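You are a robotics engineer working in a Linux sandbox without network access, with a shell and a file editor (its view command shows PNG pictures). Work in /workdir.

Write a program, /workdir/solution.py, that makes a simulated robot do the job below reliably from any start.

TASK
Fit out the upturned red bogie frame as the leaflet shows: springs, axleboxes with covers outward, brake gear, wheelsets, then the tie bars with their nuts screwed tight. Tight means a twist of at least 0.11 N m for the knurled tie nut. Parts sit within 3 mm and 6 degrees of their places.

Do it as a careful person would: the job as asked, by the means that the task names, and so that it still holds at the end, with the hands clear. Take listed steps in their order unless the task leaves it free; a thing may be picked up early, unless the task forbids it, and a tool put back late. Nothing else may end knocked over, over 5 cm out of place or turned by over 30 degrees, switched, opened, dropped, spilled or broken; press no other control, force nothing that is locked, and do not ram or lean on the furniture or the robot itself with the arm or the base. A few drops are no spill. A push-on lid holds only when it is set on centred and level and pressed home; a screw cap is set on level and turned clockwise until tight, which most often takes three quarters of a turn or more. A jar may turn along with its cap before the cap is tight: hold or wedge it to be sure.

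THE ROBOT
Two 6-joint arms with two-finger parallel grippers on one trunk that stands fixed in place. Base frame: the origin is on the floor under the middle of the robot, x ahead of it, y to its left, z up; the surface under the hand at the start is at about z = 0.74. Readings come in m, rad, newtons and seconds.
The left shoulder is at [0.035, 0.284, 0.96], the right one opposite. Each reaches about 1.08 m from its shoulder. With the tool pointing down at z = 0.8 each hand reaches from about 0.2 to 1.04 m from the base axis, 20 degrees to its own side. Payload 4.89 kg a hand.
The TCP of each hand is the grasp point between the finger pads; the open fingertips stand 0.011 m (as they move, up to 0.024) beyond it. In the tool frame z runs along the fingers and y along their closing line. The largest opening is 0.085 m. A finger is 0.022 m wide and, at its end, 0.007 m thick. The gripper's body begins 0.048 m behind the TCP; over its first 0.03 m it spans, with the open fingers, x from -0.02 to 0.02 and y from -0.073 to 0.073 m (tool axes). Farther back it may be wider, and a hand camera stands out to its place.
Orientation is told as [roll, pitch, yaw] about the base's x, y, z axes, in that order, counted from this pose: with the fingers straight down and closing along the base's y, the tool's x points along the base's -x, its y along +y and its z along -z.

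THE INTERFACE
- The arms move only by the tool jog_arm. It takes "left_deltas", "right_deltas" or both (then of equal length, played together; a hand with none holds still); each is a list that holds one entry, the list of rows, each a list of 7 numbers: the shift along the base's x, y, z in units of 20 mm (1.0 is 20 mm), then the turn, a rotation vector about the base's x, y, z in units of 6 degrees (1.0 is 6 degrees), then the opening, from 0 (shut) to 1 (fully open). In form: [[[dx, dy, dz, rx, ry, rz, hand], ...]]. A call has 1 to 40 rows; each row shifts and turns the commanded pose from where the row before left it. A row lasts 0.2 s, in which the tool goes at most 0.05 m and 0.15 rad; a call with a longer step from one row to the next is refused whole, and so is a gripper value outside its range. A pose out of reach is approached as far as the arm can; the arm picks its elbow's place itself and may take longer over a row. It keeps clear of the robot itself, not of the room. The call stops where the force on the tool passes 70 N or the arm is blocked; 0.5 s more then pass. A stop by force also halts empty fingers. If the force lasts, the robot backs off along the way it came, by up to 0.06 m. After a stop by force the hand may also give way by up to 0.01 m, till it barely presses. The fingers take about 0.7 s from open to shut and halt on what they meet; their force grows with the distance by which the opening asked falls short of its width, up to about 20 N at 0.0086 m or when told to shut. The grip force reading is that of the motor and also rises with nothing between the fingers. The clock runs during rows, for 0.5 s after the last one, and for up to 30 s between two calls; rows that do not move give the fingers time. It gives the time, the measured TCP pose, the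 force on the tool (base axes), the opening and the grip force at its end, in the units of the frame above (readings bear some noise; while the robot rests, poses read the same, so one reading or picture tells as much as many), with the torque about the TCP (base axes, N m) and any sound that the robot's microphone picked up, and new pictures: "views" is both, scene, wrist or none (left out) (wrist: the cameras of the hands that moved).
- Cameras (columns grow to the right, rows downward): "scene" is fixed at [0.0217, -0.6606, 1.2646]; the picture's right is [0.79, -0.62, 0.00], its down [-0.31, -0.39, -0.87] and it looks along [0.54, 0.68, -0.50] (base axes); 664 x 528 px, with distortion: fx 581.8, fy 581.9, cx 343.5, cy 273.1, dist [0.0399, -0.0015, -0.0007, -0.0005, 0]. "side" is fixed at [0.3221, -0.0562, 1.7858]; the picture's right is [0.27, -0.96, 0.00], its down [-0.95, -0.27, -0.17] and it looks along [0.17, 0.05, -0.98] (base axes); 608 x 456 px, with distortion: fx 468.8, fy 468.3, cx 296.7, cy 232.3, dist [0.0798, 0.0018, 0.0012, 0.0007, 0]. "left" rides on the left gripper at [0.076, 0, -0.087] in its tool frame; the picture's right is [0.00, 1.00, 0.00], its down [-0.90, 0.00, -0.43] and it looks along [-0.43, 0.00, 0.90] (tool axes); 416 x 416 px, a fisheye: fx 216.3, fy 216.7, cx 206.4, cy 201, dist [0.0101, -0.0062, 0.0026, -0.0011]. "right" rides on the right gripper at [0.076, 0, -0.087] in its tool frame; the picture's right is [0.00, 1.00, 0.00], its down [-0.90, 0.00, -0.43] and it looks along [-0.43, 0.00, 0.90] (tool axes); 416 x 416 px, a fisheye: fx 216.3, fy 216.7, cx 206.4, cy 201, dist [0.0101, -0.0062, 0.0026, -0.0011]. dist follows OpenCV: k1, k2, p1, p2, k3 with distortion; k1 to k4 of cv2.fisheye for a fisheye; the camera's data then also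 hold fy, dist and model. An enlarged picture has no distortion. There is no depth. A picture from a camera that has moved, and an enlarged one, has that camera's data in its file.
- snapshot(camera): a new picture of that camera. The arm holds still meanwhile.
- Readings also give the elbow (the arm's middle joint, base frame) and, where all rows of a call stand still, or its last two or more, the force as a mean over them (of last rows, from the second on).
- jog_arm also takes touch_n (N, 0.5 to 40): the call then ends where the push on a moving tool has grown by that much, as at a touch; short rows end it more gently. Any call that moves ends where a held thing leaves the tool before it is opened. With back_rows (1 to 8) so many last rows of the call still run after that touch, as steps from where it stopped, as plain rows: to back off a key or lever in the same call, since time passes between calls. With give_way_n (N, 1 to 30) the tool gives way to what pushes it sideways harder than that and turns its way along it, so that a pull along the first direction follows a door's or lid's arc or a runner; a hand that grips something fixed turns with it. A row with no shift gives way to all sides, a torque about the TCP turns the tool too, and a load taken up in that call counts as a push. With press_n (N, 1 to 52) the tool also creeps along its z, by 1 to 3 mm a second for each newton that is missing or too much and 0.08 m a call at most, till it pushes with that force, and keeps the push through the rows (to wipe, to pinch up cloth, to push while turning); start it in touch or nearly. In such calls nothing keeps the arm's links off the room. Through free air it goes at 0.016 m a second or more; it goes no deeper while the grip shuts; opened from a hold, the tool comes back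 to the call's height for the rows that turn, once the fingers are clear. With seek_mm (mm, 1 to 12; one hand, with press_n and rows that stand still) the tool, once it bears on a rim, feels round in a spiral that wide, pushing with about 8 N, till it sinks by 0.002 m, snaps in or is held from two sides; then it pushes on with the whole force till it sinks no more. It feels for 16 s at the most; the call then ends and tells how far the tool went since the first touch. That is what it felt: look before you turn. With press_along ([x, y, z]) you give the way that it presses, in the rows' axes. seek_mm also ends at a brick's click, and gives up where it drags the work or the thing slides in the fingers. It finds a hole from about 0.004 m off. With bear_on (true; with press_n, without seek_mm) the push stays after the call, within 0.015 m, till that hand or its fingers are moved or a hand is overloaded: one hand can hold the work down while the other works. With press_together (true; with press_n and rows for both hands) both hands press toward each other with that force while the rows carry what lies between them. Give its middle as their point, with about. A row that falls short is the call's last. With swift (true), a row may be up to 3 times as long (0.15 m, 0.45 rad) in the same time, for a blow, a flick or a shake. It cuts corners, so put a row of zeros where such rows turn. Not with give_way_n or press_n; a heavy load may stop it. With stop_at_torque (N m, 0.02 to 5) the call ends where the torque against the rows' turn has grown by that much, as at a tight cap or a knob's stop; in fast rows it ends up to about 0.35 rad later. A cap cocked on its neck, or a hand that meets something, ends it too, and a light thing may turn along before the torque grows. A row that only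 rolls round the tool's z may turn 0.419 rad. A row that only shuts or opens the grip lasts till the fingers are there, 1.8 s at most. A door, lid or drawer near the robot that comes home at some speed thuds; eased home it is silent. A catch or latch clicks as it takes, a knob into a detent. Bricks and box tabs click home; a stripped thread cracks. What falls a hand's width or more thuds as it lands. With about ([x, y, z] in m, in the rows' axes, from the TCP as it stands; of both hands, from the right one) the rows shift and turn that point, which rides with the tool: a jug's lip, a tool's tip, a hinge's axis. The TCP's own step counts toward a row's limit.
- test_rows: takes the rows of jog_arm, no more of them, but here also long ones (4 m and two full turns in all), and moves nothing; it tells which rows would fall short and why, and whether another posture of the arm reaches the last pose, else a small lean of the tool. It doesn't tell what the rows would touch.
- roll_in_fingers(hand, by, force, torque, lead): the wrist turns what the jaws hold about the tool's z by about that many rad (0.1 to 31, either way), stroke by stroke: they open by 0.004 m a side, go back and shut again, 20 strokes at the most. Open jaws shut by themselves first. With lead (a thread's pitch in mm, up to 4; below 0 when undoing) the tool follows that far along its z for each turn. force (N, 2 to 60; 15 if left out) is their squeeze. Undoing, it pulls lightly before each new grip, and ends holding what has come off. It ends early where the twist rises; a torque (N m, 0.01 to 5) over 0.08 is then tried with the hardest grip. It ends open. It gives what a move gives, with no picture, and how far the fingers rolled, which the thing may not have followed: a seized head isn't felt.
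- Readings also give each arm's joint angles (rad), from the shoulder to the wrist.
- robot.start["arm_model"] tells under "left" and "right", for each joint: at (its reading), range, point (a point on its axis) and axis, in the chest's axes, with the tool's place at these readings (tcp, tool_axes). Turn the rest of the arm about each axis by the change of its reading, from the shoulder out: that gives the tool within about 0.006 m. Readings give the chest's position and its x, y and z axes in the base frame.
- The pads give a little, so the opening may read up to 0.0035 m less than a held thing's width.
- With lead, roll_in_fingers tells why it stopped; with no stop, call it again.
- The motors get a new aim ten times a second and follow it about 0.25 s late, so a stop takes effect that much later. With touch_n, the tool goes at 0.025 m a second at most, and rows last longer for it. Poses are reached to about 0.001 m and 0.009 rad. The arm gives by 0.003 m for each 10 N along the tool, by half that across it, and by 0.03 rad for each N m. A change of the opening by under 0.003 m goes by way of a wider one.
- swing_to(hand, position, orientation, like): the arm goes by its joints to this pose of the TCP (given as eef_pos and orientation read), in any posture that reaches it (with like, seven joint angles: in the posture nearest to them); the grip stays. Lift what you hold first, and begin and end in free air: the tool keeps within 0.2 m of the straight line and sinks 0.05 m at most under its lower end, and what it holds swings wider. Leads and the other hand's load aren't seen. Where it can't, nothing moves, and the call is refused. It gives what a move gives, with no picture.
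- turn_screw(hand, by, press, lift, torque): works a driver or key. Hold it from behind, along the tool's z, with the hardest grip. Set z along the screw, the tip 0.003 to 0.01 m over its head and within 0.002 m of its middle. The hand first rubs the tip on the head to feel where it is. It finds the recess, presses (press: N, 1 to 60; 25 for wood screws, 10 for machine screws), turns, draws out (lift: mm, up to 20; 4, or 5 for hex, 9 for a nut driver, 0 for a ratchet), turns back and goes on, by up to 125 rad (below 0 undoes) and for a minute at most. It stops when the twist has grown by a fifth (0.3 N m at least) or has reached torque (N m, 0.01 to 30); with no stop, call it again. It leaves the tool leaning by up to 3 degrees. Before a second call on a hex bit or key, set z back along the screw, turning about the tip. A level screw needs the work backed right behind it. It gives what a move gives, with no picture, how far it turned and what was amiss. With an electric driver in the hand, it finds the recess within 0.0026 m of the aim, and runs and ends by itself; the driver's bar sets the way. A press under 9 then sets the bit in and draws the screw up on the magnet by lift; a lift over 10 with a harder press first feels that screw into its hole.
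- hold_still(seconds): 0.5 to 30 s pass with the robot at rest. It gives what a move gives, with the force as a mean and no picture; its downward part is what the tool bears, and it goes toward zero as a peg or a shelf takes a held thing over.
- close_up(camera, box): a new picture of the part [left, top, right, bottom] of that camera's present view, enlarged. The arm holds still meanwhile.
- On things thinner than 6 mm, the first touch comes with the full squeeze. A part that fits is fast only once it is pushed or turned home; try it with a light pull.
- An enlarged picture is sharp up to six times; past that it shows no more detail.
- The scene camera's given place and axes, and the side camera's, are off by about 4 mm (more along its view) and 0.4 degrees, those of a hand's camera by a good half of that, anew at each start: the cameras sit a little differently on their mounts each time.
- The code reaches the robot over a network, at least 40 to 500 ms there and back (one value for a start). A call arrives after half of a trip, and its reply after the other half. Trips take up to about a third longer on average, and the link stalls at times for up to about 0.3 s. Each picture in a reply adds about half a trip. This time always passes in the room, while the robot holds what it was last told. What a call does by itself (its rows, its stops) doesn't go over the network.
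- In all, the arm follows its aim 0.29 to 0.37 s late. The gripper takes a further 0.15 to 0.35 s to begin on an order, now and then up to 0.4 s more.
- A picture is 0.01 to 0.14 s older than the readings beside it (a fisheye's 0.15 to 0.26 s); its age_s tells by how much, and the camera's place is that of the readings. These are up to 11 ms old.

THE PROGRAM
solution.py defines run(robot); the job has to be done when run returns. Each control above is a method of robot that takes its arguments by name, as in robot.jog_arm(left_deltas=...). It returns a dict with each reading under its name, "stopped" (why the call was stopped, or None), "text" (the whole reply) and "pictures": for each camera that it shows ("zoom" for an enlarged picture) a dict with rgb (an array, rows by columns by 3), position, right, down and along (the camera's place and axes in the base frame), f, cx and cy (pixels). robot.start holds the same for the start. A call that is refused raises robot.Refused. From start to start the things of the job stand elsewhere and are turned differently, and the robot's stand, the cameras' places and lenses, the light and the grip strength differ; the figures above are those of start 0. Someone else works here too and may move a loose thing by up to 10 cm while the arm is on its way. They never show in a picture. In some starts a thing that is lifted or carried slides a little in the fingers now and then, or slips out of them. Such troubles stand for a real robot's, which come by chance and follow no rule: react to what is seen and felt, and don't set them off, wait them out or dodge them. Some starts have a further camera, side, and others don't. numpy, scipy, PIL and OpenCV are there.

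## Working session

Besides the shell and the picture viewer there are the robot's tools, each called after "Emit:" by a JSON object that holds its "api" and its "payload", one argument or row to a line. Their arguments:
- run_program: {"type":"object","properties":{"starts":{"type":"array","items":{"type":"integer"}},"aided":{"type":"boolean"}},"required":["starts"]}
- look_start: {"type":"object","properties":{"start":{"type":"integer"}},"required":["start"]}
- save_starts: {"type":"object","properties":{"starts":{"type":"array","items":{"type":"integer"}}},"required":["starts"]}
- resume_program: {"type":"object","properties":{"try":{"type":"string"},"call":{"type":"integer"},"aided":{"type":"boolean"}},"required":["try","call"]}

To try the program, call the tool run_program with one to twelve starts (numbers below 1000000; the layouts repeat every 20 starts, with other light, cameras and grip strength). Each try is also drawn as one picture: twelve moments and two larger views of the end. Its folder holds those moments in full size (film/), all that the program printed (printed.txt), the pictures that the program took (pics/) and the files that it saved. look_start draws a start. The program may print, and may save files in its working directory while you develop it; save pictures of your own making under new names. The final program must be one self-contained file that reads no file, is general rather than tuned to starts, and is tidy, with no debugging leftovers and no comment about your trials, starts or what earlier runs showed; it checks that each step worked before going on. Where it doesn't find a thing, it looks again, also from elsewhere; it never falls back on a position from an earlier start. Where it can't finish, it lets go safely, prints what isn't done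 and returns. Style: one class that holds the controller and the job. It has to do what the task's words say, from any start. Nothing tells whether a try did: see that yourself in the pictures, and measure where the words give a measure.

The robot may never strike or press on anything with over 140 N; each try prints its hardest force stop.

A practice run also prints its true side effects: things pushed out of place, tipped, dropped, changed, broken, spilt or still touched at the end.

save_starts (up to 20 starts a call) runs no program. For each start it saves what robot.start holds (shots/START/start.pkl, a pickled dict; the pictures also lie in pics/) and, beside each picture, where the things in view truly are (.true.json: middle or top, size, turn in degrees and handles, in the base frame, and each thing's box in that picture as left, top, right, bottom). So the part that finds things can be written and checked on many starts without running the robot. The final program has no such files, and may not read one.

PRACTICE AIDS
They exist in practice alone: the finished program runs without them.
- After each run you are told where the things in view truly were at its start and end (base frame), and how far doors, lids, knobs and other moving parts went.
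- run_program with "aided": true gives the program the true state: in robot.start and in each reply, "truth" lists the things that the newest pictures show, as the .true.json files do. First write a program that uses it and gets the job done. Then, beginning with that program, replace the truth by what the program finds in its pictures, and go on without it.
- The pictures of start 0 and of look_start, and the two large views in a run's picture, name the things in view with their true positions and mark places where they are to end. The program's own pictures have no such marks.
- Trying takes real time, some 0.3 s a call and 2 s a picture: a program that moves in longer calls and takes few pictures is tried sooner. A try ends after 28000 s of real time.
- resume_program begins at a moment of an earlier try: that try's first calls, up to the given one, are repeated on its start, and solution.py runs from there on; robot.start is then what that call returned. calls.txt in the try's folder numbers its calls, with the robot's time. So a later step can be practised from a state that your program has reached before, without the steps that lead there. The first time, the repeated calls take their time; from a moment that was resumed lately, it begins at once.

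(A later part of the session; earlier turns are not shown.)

Emit:
{"api": "run_program", "payload": {
  "starts": [1,2,3,4,5,6,7,9],
  "aided": true
}}

```text
start 1: the program ran to its end; ended at 436 s after 237 calls; force stops 0; side effects: none; picture: runs/007_start1/film.png
truly, at the start (base frame, m): bogie frame middle [0.563, 0.121, 0.791], turned -84.0 degrees; yellow coil spring middle [0.583, -0.205, 0.758], turned -23.0 degrees; bronze axlebox middle [0.552, -0.293, 0.759], turned -45.0 degrees; yellow coil spring middle [0.713, -0.093, 0.758], turned -105.0 degrees; bronze axlebox middle [0.738, -0.265, 0.759], turned 20.0 degrees; yellow coil spring middle [0.437, -0.34, 0.749], turned 127.0 degrees; bronze axlebox middle [0.475, -0.153, 0.759], turned -33.0 degrees; yellow coil spring middle [0.615, -0.27, 0.758], turned 132.0 degrees; bronze axlebox middle [0.472, -0.297, 0.759], turned -6.0 degrees; wheelset middle [0.55, 0.414, 0.78], turned -90.0 degrees; tie bar middle [0.692, 0.1, 0.757], turned -90.0 degrees; blue brake beam middle [0.764, 0.249, 0.761], turned 33.0 degrees; wheelset middle [0.55, 0.314, 0.78], turned -90.0 degrees; tie bar middle [0.783, -0.017, 0.754], turned 99.0 degrees; blue brake beam middle [0.742, 0.427, 0.761], turned -92.0 degrees; brass brake link middle [0.745, -0.219, 0.754], turned 162.0 degrees
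truly, at the end (base frame, m): bogie frame middle [0.563, 0.121, 0.791], turned -84.0 degrees; yellow coil spring middle [0.493, 0.169, 0.784], turned 164.0 degrees; bronze axlebox middle [0.491, 0.169, 0.803], turned -84.0 degrees; yellow coil spring middle [0.621, 0.182, 0.784], turned 76.0 degrees; bronze axlebox middle [0.623, 0.182, 0.803], turned 96.0 degrees; yellow coil spring middle [0.505, 0.059, 0.784], turned -47.0 degrees; bronze axlebox middle [0.504, 0.059, 0.803], turned -83.0 degrees; yellow coil spring middle [0.633, 0.072, 0.784], turned -42.0 degrees; bronze axlebox middle [0.633, 0.074, 0.803], turned 96.0 degrees; wheelset middle [0.558, 0.175, 0.808], turned -84.0 degrees; tie bar middle [0.5, 0.114, 0.823], turned -84.0 degrees; blue brake beam middle [0.561, 0.138, 0.809], turned 96.0 degrees; wheelset middle [0.569, 0.066, 0.808], turned -84.0 degrees; tie bar middle [0.783, -0.017, 0.754], turned 99.0 degrees; blue brake beam middle [0.564, 0.104, 0.809], turned -84.0 degrees; brass brake link middle [0.563, 0.121, 0.814], turned -84.0 degrees
0.5, -0.4, 0.2] [0.02, 0.01, -0.05] gap 0.0219 0.0 
   placed [0.56834907 0.0663013  0.808     ] {'name': 'wheelset', 'centre': [0.569, 0.066, 0.808], 'size': [0.062, 0.062, 0.146], 'yaw': -84.0, 'tilt': 90, 'foot_top_z': [0.771, 0.844]}
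r 408.9  [ 499.  -450.3 1001.1] e [-1.  -0.3  1.1] F [-0.1, 0.7, 0.8] [0.01, 0.0, 0.01] gap 0.0208 0.1 
== tiebar0 {'name': 'tie bar', 'centre': [0.692, 0.1, 0.757], 'size': [0.238, 0.014, 0.017], 'yaw': -90.0, 'tilt': 0, 'foot_top_z': [0.749, 0.766]} 395.6294939517975
l 412.4 over [692.5 100.9 910.3] e [ 0.5  0.9 -0.2] F [0.4, 0.2, 0.6] [0.02, -0.01, 0.0] gap 0.0255 0.1 
l 414.3 low [691.8  98.9 801.4] e [-0.2 -1.1  0.9] F [-0.2, -0.4, -0.7] [0.0, -0.01, 0.0] gap 0.0247 0.0 
l 416.4 down [692.4 100.2 780.7] e [0.4 0.2 0.2] F [0.8, 0.0, 0.1] [-0.02, 0.01, 0.0] gap 0.0247 0.1 
l 418.5 shut [692.4 100.1 780.9] e [0.3 0.  0.4] F [0.6, 0.0, -0.2] [0.09, 0.02, 0.02] gap 0.0122 36.8 
      inhand (array([-0.4,  0.3, 22.9]), -90.0, 0)
l 419.9 lift [691.7 100.4 899.9] e [-0.5  0.3 -0.1] F [-0.3, 0.0, -1.4] [0.01, -0.03, 0.0] gap 0.0122 36.3 
      inhand (array([ 0. ,  0.4, 23.2]), -84.0, 0)
l 421.8 carry [499.5 113.9 900.2] e [ 0.5 -0.4  0.2] F [-0.3, -0.2, -3.5] [0.02, -0.02, 0.01] gap 0.0122 36.7 
      inhand (array([-0.5,  0.3, 23.6]), -84.0, 0)
l 423.1 hover [499.5 114.4 871.6] e [ 0.5  0.1 -0.4] F [0.4, 1.3, -1.8] [-0.02, -0.02, -0.02] gap 0.0122 36.8 
   held {'name': 'tie bar', 'centre': [0.5, 0.114, 0.848], 'size': [0.238, 0.014, 0.017], 'yaw': -84.0, 'tilt': 0, 'foot_top_z': [0.84, 0.857]} {'name': 'bogie frame', 'centre': [0.563, 0.121, 0.791], 'size': [0.264, 0.164, 0.084], 'yaw': -84.0, 'tilt': 0, 'foot_top_z': [0.749, 0.833]}
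      inhand (array([-0.1,  0.2, 23. ]), -84.0, 0)
l 427.5 insert [499.7 114.1 847. ] e [ 0.7 -0.2  4. ] F [-0.2, 0.4, -2.6] [-0.02, -0.03, -0.01] gap 0.0122 37.0 stopped in row 15 (left hand): TOUCH
l 429.4 open [499.8 114.  846.8] e [ 0.8 -0.3 -0.2] F [-0.1, 0.1, 0.9] [0.02, -0.04, 0.01] gap 0.0176 0.0 
l 430.9 up [499.3 114.1 899.8] e [ 0.1 -0.1 -0.2] F [-0.5, 1.0, 0.3] [0.02, -0.05, 0.0] gap 0.0176 0.0 
   placed [0.4989506  0.11431018 0.8155    ] {'name': 'tie bar', 'centre': [0.5, 0.114, 0.823], 'size': [0.238, 0.014, 0.017], 'yaw': -84.0, 'tilt': 0, 'foot_top_z': [0.815, 0.832]}
l 434.4  [ 500.5  449.3 1000.9] e [ 0.5 -0.7  0.9] F [0.3, -0.1, 0.1] [0.02, -0.03, 0.03] gap 0.0176 0.1 
r 435.5  [ 499.  -450.4 1001.1] e [-1.  -0.4  1.1] F [-0.4, 0.2, 0.6] [0.02, 0.01, -0.02] gap 0.0208 0.1

start 2: the program ran to its end; ended at 386 s after 236 calls; force stops 0; side effects: none; picture: runs/007_start2/film.png
truly, at the start (base frame, m): bogie frame middle [0.655, -0.05, 0.791], turned -90.0 degrees; yellow coil spring middle [0.834, -0.293, 0.758], turned 11.0 degrees; bronze axlebox middle [0.837, -0.145, 0.759], turned -19.0 degrees; yellow coil spring middle [0.699, -0.423, 0.758], turned 113.0 degrees; bronze axlebox middle [0.802, -0.47, 0.75], turned -180.0 degrees; yellow coil spring middle [0.856, -0.234, 0.758], turned 19.0 degrees; bronze axlebox middle [0.68, -0.387, 0.759], turned -6.0 degrees; yellow coil spring middle [0.59, -0.258, 0.758], turned -167.0 degrees; bronze axlebox middle [0.772, -0.024, 0.759], turned 161.0 degrees; wheelset middle [0.65, 0.264, 0.78], turned -90.0 degrees; tie bar middle [0.851, 0.035, 0.757], turned 90.0 degrees; blue brake beam middle [0.704, 0.357, 0.76], turned -63.0 degrees; wheelset middle [0.65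, 0.164, 0.78], turned -90.0 degrees; tie bar middle [0.541, -0.147, 0.757], turned -93.0 degrees; blue brake beam middle [0.794, 0.063, 0.761], turned -157.0 degrees; brass brake link middle [0.63, -0.235, 0.754], turned -60.0 degrees
truly, at the end (base frame, m): bogie frame middle [0.655, -0.05, 0.791], turned -90.0 degrees; bronze axlebox middle [0.589, 0.005, 0.803], turned -90.0 degrees; yellow coil spring middle [0.719, 0.005, 0.784], turned -67.0 degrees; bronze axlebox middle [0.72, 0.005, 0.803], turned 90.0 degrees; bronze axlebox middle [0.589, -0.105, 0.803], turned -90.0 degrees; yellow coil spring middle [0.719, -0.104, 0.784], turned 17.0 degrees; bronze axlebox middle [0.721, -0.105, 0.803], turned 90.0 degrees; wheelset middle [0.655, 0.005, 0.808], turned -90.0 degrees; tie bar middle [0.592, -0.05, 0.823], turned -90.0 degrees; blue brake beam middle [0.704, 0.357, 0.76], turned -63.0 degrees; wheelset middle [0.656, -0.106, 0.808], turned -90.0 degrees; tie bar middle [0.541, -0.147, 0.757], turned -93.0 degrees; blue brake beam middle [0.655, -0.067, 0.809], turned -89.0 degrees; brass brake link middle [0.655, -0.05, 0.813], turned -88.0 degrees; knurled tie nut middle [0.705, -0.308, 0.755], turned 160.0 degrees; knurled tie nut middle [0.707, -0.488, 0.746], turned 51.0 degrees
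. , -0. , 23.5]), -90.0, 0)
l 360.6 hover [590.  -51.  872.5] e [-0.6 -1.   0.5] F [1.0, 0.0, -1.3] [0.0, 0.01, -0.01] gap 0.0118 43.2 
   held {'name': 'tie bar', 'centre': [0.59, -0.051, 0.849], 'size': [0.238, 0.014, 0.017], 'yaw': -90.0, 'tilt': 0, 'foot_top_z': [0.841, 0.858]} {'name': 'bogie frame', 'centre': [0.655, -0.05, 0.791], 'size': [0.264, 0.164, 0.084], 'yaw': -90.0, 'tilt': 0, 'foot_top_z': [0.749, 0.833]}
      inhand (array([ 0.3,  0.5, 22.7]), -90.0, 0)
l 364.7 insert [591.5 -49.7 846.7] e [0.9 0.3 3.7] F [-0.3, -0.8, -2.3] [-0.01, 0.03, -0.02] gap 0.0118 43.4 stopped in row 15 (left hand): TOUCH
l 366.4 open [591.6 -49.6 846.8] e [1.  0.4 0.1] F [-0.6, 0.3, 0.1] [0.02, 0.01, 0.01] gap 0.017 0.1 
l 367.7 up [592.2 -50.9 899.5] e [ 1.3 -1.  -0.5] F [0.4, -0.1, 0.3] [0.0, 0.02, 0.0] gap 0.017 0.0 
   placed [ 0.5906 -0.05    0.8155] {'name': 'tie bar', 'centre': [0.592, -0.05, 0.823], 'size': [0.238, 0.014, 0.017], 'yaw': -90.0, 'tilt': 0, 'foot_top_z': [0.815, 0.832]}
== tiebar1 {'name': 'tie bar', 'centre': [0.541, -0.147, 0.757], 'size': [0.238, 0.014, 0.017], 'yaw': -93.0, 'tilt': 0, 'foot_top_z': [0.749, 0.766]} 347.14919328689575
l 373.4 over [ 540.1 -146.8  912.5] e [-0.9  0.2  2. ] F [0.0, 0.3, 0.6] [0.0, 0.0, 0.0] gap 0.0252 0.1 
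l 374.8 low [ 543.5 -147.6  803.6] e [ 2.5 -0.6  3.1] F [-6.2, 0.6, 7.3] [-0.12, -0.51, -0.02] gap 0.0248 0.0 
l 375.8 down [ 542.5 -146.3  801.2] e [ 1.5  0.7 20.7] F [-5.6, 0.8, -0.9] [-0.04, -0.17, -0.05] gap 0.0248 0.0 stopped in row 2 (left hand): TOUCH
l 377.5 shut [ 544.4 -146.6  802.7] e [3.4 0.4 1.5] F [-0.7, 0.5, 0.1] [0.0, 0.02, -0.01] gap 0.0 34.1 
      inhand (array([98.9, 44.5, 78.3]), -90.0, 0)
l 378.9 lift [ 542.6 -145.9  902.1] e [-1.8  0.7  2.1] F [0.1, -0.3, 0.6] [0.0, -0.01, 0.03] gap 0.0 34.5 
l 380.2  [ 541.7 -145.1  999.5] e [-2.2  1.3 -0.5] F [0.2, -0.1, 0.6] [0.0, 0.01, 0.0] gap 0.0849 0.1 
l 383.9  [ 493.8  447.2 1003. ] e [-6.2 -2.8  3. ] F [-0.6, 0.0, 0.0] [-0.01, -0.05, 0.0] gap 0.0849 0.1 
LOST [{'name': 'tie bar', 'centre': [0.592, -0.05, 0.823], 'size': [0.238, 0.014, 0.017], 'yaw': -90.0, 'tilt': 0, 'foot_top_z': [0.815, 0.832]}, {'name': 'tie bar', 'centre': [0.541, -0.147, 0.757], 'size': [0.238, 0.014, 0.017], 'yaw': -93.0, 'tilt': 0, 'foot_top_z': [0.749, 0.766]}]
l 385.0  [501.3 450.1 999.4] e [ 1.3  0.1 -0.6] F [-0.8, 0.6, 1.0] [-0.02, 0.02, -0.02] gap 0.0849 0.1 
r 385.9  [ 499.9 -449.7  999.3] e [-0.1  0.3 -0.7] F [0.6, -0.7, -0.3] [0.0, 0.0, 0.0] gap 0.0208 0.0

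start 3: the program ran to its end; ended at 393 s after 234 calls; force stops 0; side effects: none; picture: runs/007_start3/film.png
truly, at the start (base frame, m): bogie frame middle [0.455, 0.1, 0.791], turned -90.0 degrees; yellow coil spring middle [0.346, -0.138, 0.758], turned 66.0 degrees; bronze axlebox middle [0.429, -0.181, 0.759], turned 103.0 degrees; yellow coil spring middle [0.496, -0.284, 0.758], turned 131.0 degrees; bronze axlebox middle [0.674, -0.064, 0.756], turned -20.0 degrees; yellow coil spring middle [0.554, -0.298, 0.758], turned 26.0 degrees; bronze axlebox middle [0.448, -0.131, 0.759], turned 148.0 degrees; yellow coil spring middle [0.575, -0.058, 0.758], turned -34.0 degrees; bronze axlebox middle [0.37, -0.267, 0.759], turned -108.0 degrees; wheelset middle [0.45, 0.414, 0.78], turned -90.0 degrees; tie bar middle [0.592, 0.1, 0.757], turned -90.0 degrees; blue brake beam middle [0.573, 0.453, 0.761], turned -177.0 degrees; wheelset middle [0.45, 0.314, 0.78], turned -90.0 degrees; tie bar middle [0.638, 0.1, 0.757], turned -90.0 degrees; blue brake beam middle [0.635, 0.383, 0.761], turned 167.0 degrees; brass brake link middle [0.572, -0.247, 0.754], turned 171.0 degrees
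truly, at the end (base frame, m): bogie frame middle [0.455, 0.1, 0.791], turned -90.0 degrees; yellow coil spring middle [0.391, 0.155, 0.784], turned -109.0 degrees; bronze axlebox middle [0.389, 0.155, 0.803], turned -90.0 degrees; yellow coil spring middle [0.518, 0.15, 0.797], turned -50.0 degrees; bronze axlebox middle [0.675, -0.064, 0.756], turned -20.0 degrees; yellow coil spring middle [0.392, 0.045, 0.784], turned -157.0 degrees; bronze axlebox middle [0.39, 0.045, 0.803], turned -90.0 degrees; yellow coil spring middle [0.519, 0.044, 0.784], turned 160.0 degrees; bronze axlebox middle [0.521, 0.045, 0.803], turned 90.0 degrees; wheelset middle [0.454, 0.154, 0.809], turned -90.0 degrees; tie bar middle [0.391, 0.096, 0.841], turned -90.0 degrees; blue brake beam middle [0.455, 0.117, 0.809], turned 90.0 degrees; wheelset middle [0.456, 0.045, 0.808], turned -90.0 degrees; tie bar middle [0.519, 0.1, 0.824], turned -90.0 degrees; blue brake beam middle [0.455, 0.083, 0.809], turned -90.0 degrees; brass brake link middle [0.455, 0.1, 0.814], turned -90.0 degrees
0.3 -2.1  0. ] F [0.5, 0.0, -0.5] [-0.03, 0.0, 0.02] gap 0.0173 0.1 
l 371.5 up [389.9  98.5 900.4] e [-0.8 -1.   0.4] F [0.4, 0.4, -0.9] [-0.03, 0.03, 0.01] gap 0.0173 0.1 
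   placed [0.3906 0.1    0.8155] {'name': 'tie bar', 'centre': [0.391, 0.096, 0.841], 'size': [0.238, 0.014, 0.017], 'yaw': -90.0, 'tilt': 0, 'foot_top_z': [0.833, 0.85]}
== tiebar1 {'name': 'tie bar', 'centre': [0.638, 0.1, 0.757], 'size': [0.238, 0.014, 0.017], 'yaw': -90.0, 'tilt': 0, 'foot_top_z': [0.749, 0.766]} 357.4994397163391
l 374.0 over [635.3  99.6 912. ] e [-2.7 -0.4  1.5] F [-0.1, -0.3, 0.1] [-0.02, -0.01, -0.02] gap 0.0254 0.1 
l 375.6 low [637.8  98.9 798.8] e [-0.2 -1.1 -1.7] F [0.3, -0.2, 0.8] [0.0, -0.02, 0.01] gap 0.0254 0.1 
l 377.3 down [639.9  98.9 778.6] e [ 1.9 -1.1 -1.9] F [-0.6, -0.3, -0.2] [0.0, -0.01, 0.02] gap 0.0254 0.0 
l 379.3 shut [639.6  98.8 779. ] e [ 1.1 -0.9 -1. ] F [-2.2, -0.2, 1.8] [-0.01, 0.02, 0.01] gap 0.0119 42.8 
      inhand (array([ 0.9,  0.2, 21.2]), -90.0, 0)
l 380.8 lift [638.8 100.2 899.2] e [ 0.   0.7 -0.8] F [0.0, -0.4, -2.1] [-0.02, -0.01, -0.03] gap 0.0119 43.1 
      inhand (array([ 1.5,  0.3, 21.2]), -90.0, 1)
l 382.4 carry [522.6 101.4 900.2] e [4.  1.4 0.2] F [0.0, -0.1, -0.7] [-0.04, -0.03, 0.02] gap 0.0119 43.1 
      inhand (array([ 1.8, -0.5, 21. ]), -90.0, 0)
l 383.6 hover [517.6  98.3 871. ] e [-1.  -1.7 -1. ] F [0.1, -0.2, -1.5] [0.02, 0.0, -0.01] gap 0.0119 42.9 
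   held {'name': 'tie bar', 'centre': [0.518, 0.1, 0.85], 'size': [0.238, 0.014, 0.017], 'yaw': -90.0, 'tilt': 1, 'foot_top_z': [0.841, 0.858]} {'name': 'bogie frame', 'centre': [0.455, 0.1, 0.791], 'size': [0.264, 0.164, 0.084], 'yaw': -90.0, 'tilt': 0, 'foot_top_z': [0.749, 0.833]}
      inhand (array([ 1.2,  0. , 21.8]), -90.0, 0)
l 385.8 insert [517.   98.9 862.8] e [-1.6 -1.1 19.8] F [0.7, -0.7, -0.2] [0.01, 0.01, -0.03] gap 0.0119 42.7 stopped in row 7 (left hand): TOUCH
l 387.6 open [517.2  98.8 862.8] e [-1.4 -1.2  0. ] F [0.0, -0.5, -0.7] [0.02, -0.02, 0.0] gap 0.0171 0.1 
l 388.8 up [516.1  99.  900.2] e [-2.1 -0.7  0.2] F [0.8, -0.1, 0.5] [0.0, -0.02, -0.04] gap 0.0171 0.1 
   placed [0.5186 0.1    0.8155] {'name': 'tie bar', 'centre': [0.519, 0.1, 0.824], 'size': [0.238, 0.014, 0.017], 'yaw': -90.0, 'tilt': 1, 'foot_top_z': [0.815, 0.833]}
l 392.1  [497.  450.4 997.3] e [-3.   0.4 -2.7] F [0.8, -0.7, 0.5] [-0.04, 0.03, -0.01] gap 0.0171 0.1 
r 393.1  [ 499.8 -450.6 1000.4] e [-0.2 -0.6  0.4] F [0.1, -0.5, -0.9] [0.02, -0.01, -0.06] gap 0.0208 0.0

start 4: the program ran to its end; ended at 437 s after 221 calls; force stops 0; side effects: none; picture: runs/007_start4/film.png
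truly, at the start (base frame, m): bogie frame middle [0.605, 0.05, 0.791], turned -90.0 degrees; yellow coil spring middle [0.577, -0.152, 0.758], turned -54.0 degrees; bronze axlebox middle [0.637, -0.292, 0.759], turned -99.0 degrees; yellow coil spring middle [0.486, -0.3, 0.758], turned -61.0 degrees; bronze axlebox middle [0.504, -0.145, 0.759], turned 135.0 degrees; yellow coil spring middle [0.492, -0.195, 0.758], turned 112.0 degrees; bronze axlebox middle [0.69, -0.359, 0.756], turned 23.0 degrees; yellow coil spring middle [0.716, -0.138, 0.758], turned 33.0 degrees; bronze axlebox middle [0.515, -0.366, 0.755], turned -117.0 degrees; wheelset middle [0.6, 0.364, 0.78], turned -90.0 degrees; tie bar middle [0.749, 0.098, 0.757], turned -92.0 degrees; blue brake beam middle [0.714, 0.305, 0.761], turned 0.0 degrees; wheelset middle [0.6, 0.264, 0.78], turned -90.0 degrees; tie bar middle [0.841, 0.284, 0.748], turned -86.0 degrees; blue brake beam middle [0.762, 0.305, 0.761], turned 0.0 degrees; brass brake link middle [0.799, -0.104, 0.754], turned -156.0 degrees
truly, at the end (base frame, m): bogie frame middle [0.605, 0.05, 0.791], turned -90.0 degrees; yellow coil spring middle [0.541, 0.106, 0.784], turned 124.0 degrees; bronze axlebox middle [0.539, 0.105, 0.803], turned -90.0 degrees; yellow coil spring middle [0.668, 0.105, 0.784], turned 116.0 degrees; bronze axlebox middle [0.67, 0.105, 0.803], turned 90.0 degrees; yellow coil spring middle [0.54, -0.005, 0.784], turned -67.0 degrees; bronze axlebox middle [0.69, -0.359, 0.756], turned 22.0 degrees; yellow coil spring middle [0.669, -0.004, 0.784], turned -149.0 degrees; bronze axlebox middle [0.515, -0.366, 0.755], turned -117.0 degrees; wheelset middle [0.605, 0.105, 0.808], turned -90.0 degrees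; tie bar middle [0.541, 0.05, 0.823], turned -90.0 degrees; blue brake beam middle [0.604, 0.067, 0.809], turned 90.0 degrees; wheelset middle [0.605, -0.005, 0.798], turned -90.0 degrees; tie bar middle [0.669, 0.05, 0.823], turned -90.0 degrees; blue brake beam middle [0.604, 0.033, 0.809], turned -90.0 degrees; brass brake link middle [0.604, 0.05, 0.814], turned -90.0 degrees
.2 847.3] e [0.7 0.2 0. ] F [0.7, -0.3, -0.6] [0.02, -0.02, -0.03] gap 0.0164 0.1 
l 407.7 up [541.   50.3 899.1] e [ 0.2  0.3 -0.9] F [0.7, -0.6, 0.1] [0.01, 0.02, 0.01] gap 0.0164 0.0 
   placed [0.5406 0.05   0.8155] {'name': 'tie bar', 'centre': [0.541, 0.05, 0.823], 'size': [0.238, 0.014, 0.017], 'yaw': -90.0, 'tilt': 0, 'foot_top_z': [0.815, 0.832]}
== tiebar1 {'name': 'tie bar', 'centre': [0.841, 0.284, 0.748], 'size': [0.238, 0.014, 0.017], 'yaw': -86.0, 'tilt': 0, 'foot_top_z': [0.74, 0.757]} 354.51285672187805
l 411.4 over [840.  283.7 901.6] e [-1.  -0.3  0.1] F [0.6, -0.9, 0.3] [0.01, 0.0, 0.02] gap 0.0244 0.0 
l 413.5 low [840.9 284.5 791.5] e [-0.1  0.5  0. ] F [-0.3, 0.0, 1.2] [0.01, 0.02, 0.01] gap 0.0244 0.1 
l 415.6 down [840.9 283.4 772.1] e [-0.1 -0.6  0.6] F [0.8, 0.0, -0.4] [-0.02, -0.02, -0.01] gap 0.0244 0.0 
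l 417.8 shut [840.8 283.5 772.2] e [-0.2 -0.4  0.6] F [-0.4, -0.2, 0.4] [0.02, 0.04, 0.03] gap 0.0119 24.3 
      inhand (array([-0.5,  0.3, 24. ]), -86.0, 0)
l 419.6 lift [841.7 284.5 901. ] e [0.8 0.7 1. ] F [0.9, -0.1, -1.4] [0.04, 0.0, -0.01] gap 0.0119 24.6 
      inhand (array([-0.1, -0.4, 23.9]), -90.0, 0)
l 422.5 carry [668.4  51.1 899.9] e [-0.2  1.1 -0.1] F [0.4, 0.0, -1.0] [0.0, -0.03, 0.03] gap 0.0119 25.0 
      inhand (array([-0. , -0.3, 23.4]), -90.0, 0)
l 423.9 hover [668.3  51.  872.4] e [-0.3  1.   0.4] F [0.5, 0.1, -1.1] [-0.02, 0.0, 0.04] gap 0.0119 24.7 
   held {'name': 'tie bar', 'centre': [0.668, 0.051, 0.849], 'size': [0.238, 0.014, 0.017], 'yaw': -90.0, 'tilt': 0, 'foot_top_z': [0.84, 0.857]} {'name': 'bogie frame', 'centre': [0.605, 0.05, 0.791], 'size': [0.264, 0.164, 0.084], 'yaw': -90.0, 'tilt': 0, 'foot_top_z': [0.749, 0.833]}
      inhand (array([-0.2,  0.2, 24.2]), -90.0, 0)
l 428.6 insert [668.8  50.2 847.2] e [0.2 0.2 4.2] F [-0.1, 0.3, 0.5] [0.13, 0.02, 0.03] gap 0.0119 24.7 stopped in row 15 (left hand): TOUCH
l 430.6 open [668.7  50.2 847.2] e [0.1 0.2 0. ] F [-0.4, 0.1, 0.3] [-0.03, -0.01, 0.03] gap 0.0164 0.0 
l 432.1 up [668.9  50.  900. ] e [ 0.3 -0.1  0. ] F [-0.3, 1.4, 0.2] [-0.03, 0.01, 0.0] gap 0.0164 0.0 
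   placed [0.6686 0.05   0.8155] {'name': 'tie bar', 'centre': [0.669, 0.05, 0.823], 'size': [0.238, 0.014, 0.017], 'yaw': -90.0, 'tilt': 0, 'foot_top_z': [0.815, 0.832]}
l 436.0  [499.8 450.5 999.7] e [-0.2  0.5 -0.3] F [0.5, -0.2, -0.4] [-0.03, -0.01, -0.01] gap 0.0164 0.2 
r 437.2  [ 499.8 -449.4 1000.3] e [-0.2  0.6  0.3] F [-0.1, 0.1, -0.4] [-0.02, 0.0, 0.01] gap 0.0211 0.0

start 5: the program ran to its end; ended at 419 s after 239 calls; force stops 0; side effects: none; picture: runs/007_start5/film.png
truly, at the start (base frame, m): bogie frame middle [0.555, -0.05, 0.791], turned -90.0 degrees; yellow coil spring middle [0.58, -0.401, 0.758], turned 103.0 degrees; bronze axlebox middle [0.517, -0.493, 0.75], turned 166.0 degrees; yellow coil spring middle [0.498, -0.443, 0.758], turned 136.0 degrees; bronze axlebox middle [0.419, -0.33, 0.75], turned 89.0 degrees; yellow coil spring middle [0.717, -0.234, 0.758], turned 156.0 degrees; bronze axlebox middle [0.542, -0.332, 0.759], turned 82.0 degrees; yellow coil spring middle [0.721, -0.43, 0.758], turned 101.0 degrees; bronze axlebox middle [0.443, -0.232, 0.759], turned 12.0 degrees; wheelset middle [0.55, 0.264, 0.78], turned -90.0 degrees; tie bar middle [0.692, -0.05, 0.757], turned -90.0 degrees; blue brake beam middle [0.532, 0.329, 0.761], turned -99.0 degrees; wheelset middle [0.55, 0.164, 0.78], turned -90.0 degrees; tie bar middle [0.738, -0.05, 0.757], turned -90.0 degrees; blue brake beam middle [0.758, 0.104, 0.761], turned 74.0 degrees; brass brake link middle [0.439, -0.114, 0.754], turned 121.0 degrees
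truly, at the end (base frame, m): bogie frame middle [0.555, -0.05, 0.791], turned -90.0 degrees; yellow coil spring middle [0.67, -0.421, 0.758], turned 88.0 degrees; bronze axlebox middle [0.489, 0.005, 0.798], turned -90.0 degrees; yellow coil spring middle [0.618, 0.005, 0.784], turned -21.0 degrees; bronze axlebox middle [0.62, 0.005, 0.803], turned 90.0 degrees; yellow coil spring middle [0.49, -0.105, 0.784], turned -24.0 degrees; bronze axlebox middle [0.49, -0.105, 0.803], turned -90.0 degrees; yellow coil spring middle [0.618, -0.105, 0.784], turned -77.0 degrees; bronze axlebox middle [0.62, -0.105, 0.803], turned 90.0 degrees; wheelset middle [0.554, 0.005, 0.805], turned -90.0 degrees; tie bar middle [0.491, -0.051, 0.823], turned -90.0 degrees; blue brake beam middle [0.554, -0.033, 0.809], turned 90.0 degrees; wheelset middle [0.555, -0.105, 0.808], turned -90.0 degrees; tie bar middle [0.619, -0.051, 0.823], turned -90.0 degrees; blue brake beam middle [0.555, -0.068, 0.809], turned -90.0 degrees; brass brake link middle [0.439, -0.114, 0.754], turned 121.0 degrees
.1, 0.2, -0.2] [-0.05, 0.04, 0.01] gap 0.0173 0.0 
l 395.2 up [490.1 -50.1 899.7] e [-0.5 -0.  -0.3] F [-0.5, -0.1, 0.4] [-0.03, 0.02, -0.05] gap 0.0173 0.2 
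   placed [ 0.4906 -0.05    0.8155] {'name': 'tie bar', 'centre': [0.491, -0.051, 0.823], 'size': [0.238, 0.014, 0.017], 'yaw': -90.0, 'tilt': 0, 'foot_top_z': [0.815, 0.832]}
== tiebar1 {'name': 'tie bar', 'centre': [0.738, -0.05, 0.757], 'size': [0.238, 0.014, 0.017], 'yaw': -90.0, 'tilt': 0, 'foot_top_z': [0.749, 0.766]} 386.8749041557312
l 397.8 over [738.6 -49.7 909.5] e [ 0.6  0.3 -1. ] F [0.7, 0.4, 0.1] [0.0, 0.0, 0.04] gap 0.0251 0.0 
l 399.5 low [738.2 -49.7 799.3] e [ 0.2  0.3 -1.2] F [-0.2, -1.5, -0.4] [-0.02, -0.02, -0.01] gap 0.0251 0.1 
l 401.2 down [738.2 -49.7 780.6] e [0.2 0.3 0.1] F [-0.2, -0.9, 0.6] [0.0, -0.01, -0.01] gap 0.0251 0.1 
l 403.2 shut [738.1 -49.7 780.8] e [0.  0.2 0.3] F [-0.8, 0.2, -0.2] [-0.03, 0.0, -0.02] gap 0.0119 40.6 
      inhand (array([-0.5,  0.2, 22.9]), -90.0, 0)
l 404.6 lift [737.8 -49.5 899.9] e [-0.3  0.4 -0.1] F [-0.2, -0.9, -1.6] [-0.01, -0.01, 0.01] gap 0.0119 40.7 
      inhand (array([-0.7, -0.3, 23.4]), -90.0, 0)
l 405.9 carry [618.3 -50.4 901.4] e [-0.3 -0.4  1.4] F [0.5, -0.8, -2.6] [0.02, -0.02, 0.01] gap 0.0119 40.9 
      inhand (array([-0.3, -0.2, 23.6]), -90.0, 0)
l 407.1 hover [618.2 -50.8 872.6] e [-0.4 -0.8  0.6] F [-0.4, 0.7, -2.1] [-0.03, -0.04, 0.05] gap 0.0119 41.1 
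   held {'name': 'tie bar', 'centre': [0.618, -0.051, 0.849], 'size': [0.238, 0.014, 0.017], 'yaw': -90.0, 'tilt': 0, 'foot_top_z': [0.84, 0.858]} {'name': 'bogie frame', 'centre': [0.555, -0.05, 0.791], 'size': [0.264, 0.164, 0.084], 'yaw': -90.0, 'tilt': 0, 'foot_top_z': [0.749, 0.833]}
      inhand (array([-0.8, -0.2, 22.8]), -90.0, 0)
l 411.3 insert [619.2 -50.2 846.8] e [ 0.6 -0.2  3.8] F [0.2, 0.3, -2.1] [-0.02, -0.04, 0.01] gap 0.0119 41.0 stopped in row 15 (left hand): TOUCH
l 413.1 open [619.2 -50.3 846.9] e [ 0.6 -0.3  0.1] F [-0.4, -0.3, -0.5] [-0.01, 0.0, -0.01] gap 0.0172 0.0 
l 414.4 up [619.7 -50.3 900.6] e [ 1.  -0.2  0.6] F [0.4, 1.1, -0.4] [-0.03, 0.01, -0.02] gap 0.0172 0.0 
   placed [ 0.6186 -0.05    0.8155] {'name': 'tie bar', 'centre': [0.619, -0.051, 0.823], 'size': [0.238, 0.014, 0.017], 'yaw': -90.0, 'tilt': 0, 'foot_top_z': [0.815, 0.832]}
l 418.3  [499.8 449.7 998.8] e [-0.2 -0.3 -1.2] F [-0.2, -1.1, -0.4] [0.02, -0.01, 0.01] gap 0.0172 0.0 
r 419.2  [ 499.6 -450.1  999.6] e [-0.4 -0.1 -0.4] F [-1.1, -0.7, 0.3] [0.0, 0.0, -0.01] gap 0.0851 0.0

start 6: the program ran to its end; ended at 400 s after 246 calls; force stops 0; side effects: none; picture: runs/007_start6/film.png
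truly, at the start (base frame, m): bogie frame middle [0.555, -0.05, 0.791], turned -90.0 degrees; yellow coil spring middle [0.418, -0.26, 0.749], turned -157.0 degrees; bronze axlebox middle [0.745, -0.37, 0.759], turned -129.0 degrees; yellow coil spring middle [0.446, 0.034, 0.758], turned -87.0 degrees; bronze axlebox middle [0.648, -0.419, 0.759], turned 139.0 degrees; yellow coil spring middle [0.416, -0.009, 0.749], turned -128.0 degrees; bronze axlebox middle [0.671, -0.353, 0.759], turned 178.0 degrees; yellow coil spring middle [0.42, -0.388, 0.749], turned 116.0 degrees; bronze axlebox middle [0.588, -0.26, 0.759], turned -77.0 degrees; wheelset middle [0.55, 0.264, 0.78], turned -90.0 degrees; tie bar middle [0.673, -0.017, 0.757], turned -93.0 degrees; blue brake beam middle [0.65, 0.24, 0.761], turned -173.0 degrees; wheelset middle [0.55, 0.164, 0.78], turned -90.0 degrees; tie bar middle [0.726, -0.082, 0.757], turned 88.0 degrees; blue brake beam middle [0.725, 0.233, 0.761], turned 17.0 degrees; brass brake link middle [0.678, -0.178, 0.754], turned -54.0 degrees
truly, at the end (base frame, m): bogie frame middle [0.555, -0.05, 0.791], turned -90.0 degrees; yellow coil spring middle [0.49, 0.005, 0.784], turned 22.0 degrees; bronze axlebox middle [0.489, 0.005, 0.803], turned -90.0 degrees; yellow coil spring middle [0.446, 0.034, 0.758], turned -87.0 degrees; bronze axlebox middle [0.621, 0.006, 0.798], turned 90.0 degrees; yellow coil spring middle [0.491, -0.104, 0.784], turned 53.0 degrees; bronze axlebox middle [0.489, -0.105, 0.803], turned -90.0 degrees; yellow coil spring middle [0.619, -0.104, 0.784], turned -69.0 degrees; bronze axlebox middle [0.621, -0.104, 0.803], turned 90.0 degrees; wheelset middle [0.555, 0.005, 0.805], turned -90.0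 degrees; tie bar middle [0.491, -0.051, 0.823], turned -90.0 degrees; blue brake beam middle [0.555, -0.032, 0.809], turned 90.0 degrees; wheelset middle [0.556, -0.104, 0.808], turned -90.0 degrees; tie bar middle [0.618, -0.049, 0.823], turned -90.0 degrees; blue brake beam middle [0.555, -0.067, 0.809], turned -90.0 degrees; brass brake link middle [0.555, -0.05, 0.814], turned -89.0 degrees
  0.1] F [-0.4, 0.2, -0.1] [0.02, -0.02, 0.02] gap 0.0173 0.1 
l 373.0 up [489.9 -49.9 900.4] e [-0.7  0.2  0.4] F [-0.1, -1.1, 0.6] [0.03, -0.01, 0.0] gap 0.0173 0.2 
   placed [ 0.4906 -0.05    0.8155] {'name': 'tie bar', 'centre': [0.491, -0.051, 0.823], 'size': [0.238, 0.014, 0.017], 'yaw': -90.0, 'tilt': 0, 'foot_top_z': [0.815, 0.832]}
== tiebar1 {'name': 'tie bar', 'centre': [0.726, -0.082, 0.757], 'size': [0.238, 0.014, 0.017], 'yaw': 88.0, 'tilt': 0, 'foot_top_z': [0.749, 0.766]} 386.6474769115448
l 375.2 over [726.2 -83.7 908.2] e [ 0.2 -1.7 -2.3] F [-0.2, 0.4, -0.1] [0.02, 0.0, -0.02] gap 0.0247 0.1 
l 376.6 low [726.  -83.9 800.7] e [ 0.  -1.9  0.2] F [0.3, -0.5, -0.7] [0.02, 0.0, 0.0] gap 0.0247 0.0 
l 378.5 down [726.6 -81.6 781.4] e [0.6 0.4 0.9] F [-0.1, -0.3, 0.5] [0.01, 0.03, -0.03] gap 0.0247 0.0 
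l 380.4 shut [726.6 -81.6 781.4] e [0.5 0.3 0.7] F [1.1, -0.6, -0.1] [-0.05, 0.01, -0.03] gap 0.0121 42.5 
      inhand (array([-0.1, -0.5, 24. ]), 88.0, 0)
l 381.7 lift [725.5 -80.9 899. ] e [-0.8  0.9 -1. ] F [-0.9, -0.2, -1.5] [0.02, 0.0, 0.05] gap 0.0121 43.4 
      inhand (array([-0.2,  0.3, 24.3]), -90.0, 0)
l 387.0 carry [618.2 -49.2 900.3] e [-0.4  0.8  0.3] F [0.2, 0.4, -1.6] [0.03, -0.03, 0.0] gap 0.0121 42.1 
      inhand (array([-0.7,  0.1, 24. ]), -90.0, 0)
l 388.1 hover [617.  -49.7 872. ] e [-1.6  0.3  0. ] F [-0.5, -0.1, -0.7] [0.03, -0.03, 0.0] gap 0.0121 43.0 
   held {'name': 'tie bar', 'centre': [0.617, -0.049, 0.848], 'size': [0.238, 0.014, 0.017], 'yaw': -90.0, 'tilt': 0, 'foot_top_z': [0.839, 0.857]} {'name': 'bogie frame', 'centre': [0.555, -0.05, 0.791], 'size': [0.264, 0.164, 0.084], 'yaw': -90.0, 'tilt': 0, 'foot_top_z': [0.749, 0.833]}
      inhand (array([-0.8, -0.4, 23.4]), -90.0, 0)
l 392.1 insert [618.5 -49.8 847.4] e [-0.1  0.2  4.4] F [-0.3, -0.2, -1.6] [0.02, 0.01, -0.03] gap 0.0121 42.9 stopped in row 15 (left hand): TOUCH
l 393.8 open [617.8 -49.1 847.7] e [-0.8  0.9  0.3] F [0.4, -0.1, -0.2] [0.0, 0.02, -0.02] gap 0.0172 0.0 
l 395.1 up [617.2 -47.9 900.5] e [-1.2  1.9  0.5] F [0.6, -0.2, -0.4] [0.01, 0.03, 0.01] gap 0.0172 0.0 
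   placed [ 0.6186 -0.05    0.8155] {'name': 'tie bar', 'centre': [0.618, -0.049, 0.823], 'size': [0.238, 0.014, 0.017], 'yaw': -90.0, 'tilt': 0, 'foot_top_z': [0.815, 0.832]}
l 398.7  [498.8 450.7 999.1] e [-1.2  0.7 -0.9] F [0.9, 0.3, 0.5] [-0.01, -0.03, 0.03] gap 0.0172 0.1 
r 399.6  [ 501.6 -449.2  999.1] e [ 1.6  0.8 -0.9] F [-0.1, 0.0, 0.0] [0.03, 0.01, -0.03] gap 0.0212 0.1

start 7: the program ran to its end; ended at 343 s after 208 calls; force stops 0; side effects: none; picture: runs/007_start7/film.png
truly, at the start (base frame, m): bogie frame middle [0.622, 0.034, 0.791], turned -107.0 degrees; yellow coil spring middle [0.82, -0.368, 0.749], turned -30.0 degrees; bronze axlebox middle [0.6, -0.339, 0.759], turned -140.0 degrees; yellow coil spring middle [0.779, -0.37, 0.749], turned -84.0 degrees; bronze axlebox middle [0.878, -0.237, 0.755], turned -118.0 degrees; yellow coil spring middle [0.551, -0.364, 0.749], turned -3.0 degrees; bronze axlebox middle [0.644, -0.278, 0.759], turned 131.0 degrees; yellow coil spring middle [0.595, -0.24, 0.758], turned -74.0 degrees; bronze axlebox middle [0.529, -0.27, 0.757], turned -44.0 degrees; wheelset middle [0.65, 0.364, 0.78], turned -90.0 degrees; tie bar middle [0.792, 0.05, 0.757], turned -90.0 degrees; blue brake beam middle [0.524, 0.27, 0.758], turned -168.0 degrees; wheelset middle [0.65, 0.264, 0.78], turned -90.0 degrees; tie bar middle [0.838, 0.05, 0.757], turned -90.0 degrees; blue brake beam middle [0.655, 0.44, 0.761], turned -88.0 degrees; brass brake link middle [0.717, -0.227, 0.754], turned 101.0 degrees
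truly, at the end (base frame, m): bogie frame middle [0.622, 0.034, 0.791], turned -107.0 degrees; yellow coil spring middle [0.577, 0.105, 0.784], turned 142.0 degrees; bronze axlebox middle [0.576, 0.106, 0.803], turned -107.0 degrees; yellow coil spring middle [0.7, 0.067, 0.784], turned 78.0 degrees; bronze axlebox middle [0.879, -0.238, 0.755], turned -118.0 degrees; yellow coil spring middle [0.545, 0.0, 0.784], turned 161.0 degrees; bronze axlebox middle [0.543, 0.001, 0.803], turned -107.0 degrees; yellow coil spring middle [0.667, -0.037, 0.784], turned 93.0 degrees; bronze axlebox middle [0.528, -0.27, 0.757], turned -44.0 degrees; wheelset middle [0.64, 0.085, 0.803], turned -108.0 degrees; tie bar middle [0.56, 0.052, 0.823], turned -107.0 degrees; blue brake beam middle [0.524, 0.27, 0.758], turned -168.0 degrees; wheelset middle [0.607, -0.02, 0.803], turned -108.0 degrees; tie bar middle [0.683, 0.016, 0.823], turned -107.0 degrees; blue brake beam middle [0.617, 0.018, 0.809], turned -107.0 degrees; brass brake link middle [0.623, 0.034, 0.813], turned -107.0 degrees
1, 0.2, 0.4] [0.0, 0.01, 0.0] gap 0.0172 0.1 
l 319.8 up [560.   53.8 896.3] e [-0.7  0.8 -3.7] F [0.0, -0.4, 0.2] [-0.02, 0.02, -0.03] gap 0.0172 0.0 
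   placed [0.5603965  0.05271179 0.8155    ] {'name': 'tie bar', 'centre': [0.56, 0.052, 0.823], 'size': [0.238, 0.014, 0.017], 'yaw': -107.0, 'tilt': 0, 'foot_top_z': [0.815, 0.832]}
== tiebar1 {'name': 'tie bar', 'centre': [0.838, 0.05, 0.757], 'size': [0.238, 0.014, 0.017], 'yaw': -90.0, 'tilt': 0, 'foot_top_z': [0.749, 0.766]} 322.75993728637695
l 322.2 over [840.2  51.6 912.6] e [2.2 1.6 2.1] F [-0.2, -0.7, 0.7] [0.04, 0.0, -0.01] gap 0.025 0.1 
l 323.6 low [837.7  48.  799.1] e [-0.3 -2.  -1.4] F [-0.1, -0.1, -0.8] [0.01, 0.02, -0.01] gap 0.025 0.0 
l 325.4 down [836.1  48.8 779.4] e [-1.9 -1.2 -1.1] F [0.0, 0.1, -0.1] [0.01, 0.02, 0.03] gap 0.025 0.0 
l 327.1 shut [836.2  48.8 779.9] e [-1.3 -0.9 -0.3] F [1.8, 0.4, 1.7] [0.08, 0.01, -0.01] gap 0.012 42.6 
      inhand (array([ 0.8, -0.4, 21.9]), -90.0, 0)
l 328.4 lift [837.3  49.3 899.9] e [ 0.1 -0.2 -0.1] F [-0.2, -0.4, -1.8] [0.04, 0.02, -0.03] gap 0.012 43.0 
      inhand (array([ 1.2,  0.4, 22.8]), -107.0, 0)
l 330.0 carry [682.2  14.  901.8] e [-0.6 -1.3  1.8] F [-1.1, -0.8, -1.9] [0.0, -0.05, 0.01] gap 0.012 42.7 
      inhand (array([ 1.6,  0.4, 22.3]), -107.0, 0)
l 331.1 hover [682.1  13.6 871.3] e [-0.7 -1.7 -0.7] F [-0.2, 0.7, -1.4] [-0.01, 0.04, 0.02] gap 0.012 42.0 
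   held {'name': 'tie bar', 'centre': [0.683, 0.015, 0.849], 'size': [0.238, 0.014, 0.017], 'yaw': -107.0, 'tilt': 0, 'foot_top_z': [0.84, 0.858]} {'name': 'bogie frame', 'centre': [0.622, 0.034, 0.791], 'size': [0.264, 0.164, 0.084], 'yaw': -107.0, 'tilt': 0, 'foot_top_z': [0.749, 0.833]}
      inhand (array([ 1.1,  0.4, 21.8]), -107.0, 0)
l 335.1 insert [682.2  15.1 845.8] e [-0.6 -0.2  2.8] F [-0.3, -0.6, -1.9] [-0.03, 0.01, -0.06] gap 0.012 43.1 stopped in row 15 (left hand): TOUCH
l 336.8 open [682.2  15.1 845.9] e [-0.6 -0.2  0.1] F [0.1, -0.4, 0.3] [-0.03, -0.01, 0.01] gap 0.0172 0.1 
l 338.1 up [682.7  14.6 900.3] e [ 0.  -0.6  0.3] F [0.5, 0.7, 1.2] [0.02, -0.04, 0.0] gap 0.0172 0.0 
   placed [0.6828035  0.01528821 0.8155    ] {'name': 'tie bar', 'centre': [0.683, 0.016, 0.823], 'size': [0.238, 0.014, 0.017], 'yaw': -107.0, 'tilt': 0, 'foot_top_z': [0.815, 0.832]}
l 341.9  [502.5 449.9 999.1] e [ 2.5 -0.1 -0.9] F [-0.1, 0.8, 0.3] [0.01, 0.01, 0.0] gap 0.0172 0.1 
r 342.8  [ 498.8 -449.6 1000.3] e [-1.2  0.4  0.3] F [0.3, 0.4, -0.4] [-0.02, 0.02, 0.0] gap 0.0208 0.1

start 9: the program ran to its end; ended at 379 s after 230 calls; force stops 0; side effects: none; picture: runs/007_start9/film.png
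truly, at the start (base frame, m): bogie frame middle [0.57, -0.03, 0.791], turned 83.0 degrees; yellow coil spring middle [0.476, -0.234, 0.749], turned -26.0 degrees; bronze axlebox middle [0.469, -0.294, 0.754], turned -118.0 degrees; yellow coil spring middle [0.492, -0.427, 0.749], turned -156.0 degrees; bronze axlebox middle [0.791, -0.338, 0.759], turned 54.0 degrees; yellow coil spring middle [0.851, -0.187, 0.749], turned -79.0 degrees; bronze axlebox middle [0.577, -0.386, 0.759], turned 69.0 degrees; yellow coil spring middle [0.617, -0.249, 0.758], turned 130.0 degrees; bronze axlebox middle [0.578, -0.315, 0.759], turned 98.0 degrees; wheelset middle [0.6, 0.314, 0.78], turned -90.0 degrees; tie bar middle [0.742, 0.0, 0.757], turned -90.0 degrees; blue brake beam middle [0.798, 0.142, 0.761], turned 91.0 degrees; wheelset middle [0.6, 0.214, 0.78], turned -90.0 degrees; tie bar middle [0.788, 0.0, 0.757], turned -90.0 degrees; blue brake beam middle [0.734, 0.251, 0.761], turned -23.0 degrees; brass brake link middle [0.777, -0.244, 0.754], turned 21.0 degrees
truly, at the end (base frame, m): bogie frame middle [0.57, -0.03, 0.791], turned 83.0 degrees; yellow coil spring middle [0.513, 0.033, 0.784], turned 148.0 degrees; bronze axlebox middle [0.469, -0.292, 0.754], turned -121.0 degrees; yellow coil spring middle [0.64, 0.017, 0.784], turned 16.0 degrees; bronze axlebox middle [0.642, 0.016, 0.803], turned 83.0 degrees; yellow coil spring middle [0.869, -0.127, 0.749], turned -80.0 degrees; bronze axlebox middle [0.498, -0.077, 0.798], turned -97.0 degrees; yellow coil spring middle [0.626, -0.092, 0.784], turned -57.0 degrees; bronze axlebox middle [0.628, -0.093, 0.803], turned 83.0 degrees; wheelset middle [0.576, 0.024, 0.803], turned -96.0 degrees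; tie bar middle [0.507, -0.022, 0.823], turned -97.0 degrees; blue brake beam middle [0.572, -0.013, 0.809], turned 83.0 degrees; wheelset middle [0.563, -0.085, 0.805], turned -97.0 degrees; tie bar middle [0.634, -0.037, 0.823], turned -97.0 degrees; blue brake beam middle [0.568, -0.047, 0.809], turned -97.0 degrees; brass brake link middle [0.57, -0.029, 0.814], turned -97.0 degrees
-0.5] [0.0, 0.01, 0.01] gap 0.017 0.0 
l 355.7 up [506.5 -20.8 899.6] e [ 0.4  1.4 -0.4] F [-0.4, -0.7, 0.2] [-0.02, -0.01, -0.01] gap 0.017 0.1 
   placed [ 0.50607705 -0.02220036  0.8155    ] {'name': 'tie bar', 'centre': [0.507, -0.022, 0.823], 'size': [0.238, 0.014, 0.017], 'yaw': -97.0, 'tilt': 0, 'foot_top_z': [0.815, 0.832]}
== tiebar1 {'name': 'tie bar', 'centre': [0.788, 0.0, 0.757], 'size': [0.238, 0.014, 0.017], 'yaw': -90.0, 'tilt': 0, 'foot_top_z': [0.749, 0.766]} 333.63258838653564
l 358.4 over [788.   -0.5 911.1] e [ 0.  -0.5  0.6] F [0.6, -1.1, 0.1] [-0.01, -0.02, 0.02] gap 0.0253 0.0 
l 359.9 low [788.3   0.4 800.2] e [ 0.3  0.4 -0.3] F [-0.4, 1.0, -0.1] [-0.03, 0.0, -0.03] gap 0.0253 0.0 
l 361.6 down [788.   -0.6 780.5] e [ 0.  -0.6  0. ] F [0.3, 0.5, 0.1] [0.01, 0.01, 0.03] gap 0.0253 0.0 
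l 363.3 shut [788.   -0.6 780.4] e [ 0.  -0.4 -0.1] F [0.2, 0.1, 0.3] [0.07, 0.0, 0.02] gap 0.0119 44.6 
      inhand (array([ 0. , -0.1, 22.5]), -90.0, 0)
l 364.6 lift [787.1  -0.1 899.5] e [-0.9  0.2 -0.5] F [0.6, -0.8, -2.3] [0.0, 0.02, -0.01] gap 0.0119 44.7 
      inhand (array([ 0.6, -0.1, 23.1]), -97.0, 0)
l 366.3 carry [632.9 -36.6 899.1] e [-0.2  1.2 -0.9] F [0.0, 0.5, -1.8] [0.04, 0.0, 0.0] gap 0.0119 45.3 
      inhand (array([ 0.4,  0.3, 22.9]), -97.0, 0)
l 367.4 hover [632.6 -37.4 870.9] e [-0.5  0.4 -1.1] F [-0.6, 1.4, -0.9] [0.04, 0.0, 0.01] gap 0.0119 45.1 
   held {'name': 'tie bar', 'centre': [0.633, -0.037, 0.848], 'size': [0.238, 0.014, 0.017], 'yaw': -97.0, 'tilt': 0, 'foot_top_z': [0.839, 0.857]} {'name': 'bogie frame', 'centre': [0.57, -0.03, 0.791], 'size': [0.264, 0.164, 0.084], 'yaw': 83.0, 'tilt': 0, 'foot_top_z': [0.749, 0.833]}
      inhand (array([ 0.8, -0.6, 22.5]), -97.0, 0)
l 371.4 insert [633.4 -37.9 846.5] e [ 0.3 -0.1  3.5] F [-0.6, 0.1, -1.0] [0.02, 0.0, 0.01] gap 0.0119 44.5 stopped in row 15 (left hand): TOUCH
l 373.2 open [633.5 -37.8 846.7] e [ 0.4 -0.   0.2] F [0.7, -0.3, -0.3] [0.0, 0.04, 0.01] gap 0.0173 0.2 
l 374.5 up [633.2 -37.7 899.7] e [-0.   0.1 -0.3] F [0.0, 0.0, 0.1] [-0.02, -0.02, 0.01] gap 0.0173 0.1 
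   placed [ 0.63312295 -0.03779964  0.8155    ] {'name': 'tie bar', 'centre': [0.634, -0.037, 0.823], 'size': [0.238, 0.014, 0.017], 'yaw': -97.0, 'tilt': 0, 'foot_top_z': [0.815, 0.832]}
l 377.9  [ 500.6  449.3 1000.2] e [ 0.6 -0.7  0.2] F [-0.1, 0.3, 0.0] [-0.03, 0.01, -0.01] gap 0.0173 0.0 
r 378.9  [ 499.9 -449.9 1000.1] e [-0.1  0.1  0.1] F [-0.5, -1.2, 0.6] [-0.02, 0.03, -0.02] gap 0.0209 0.0
```

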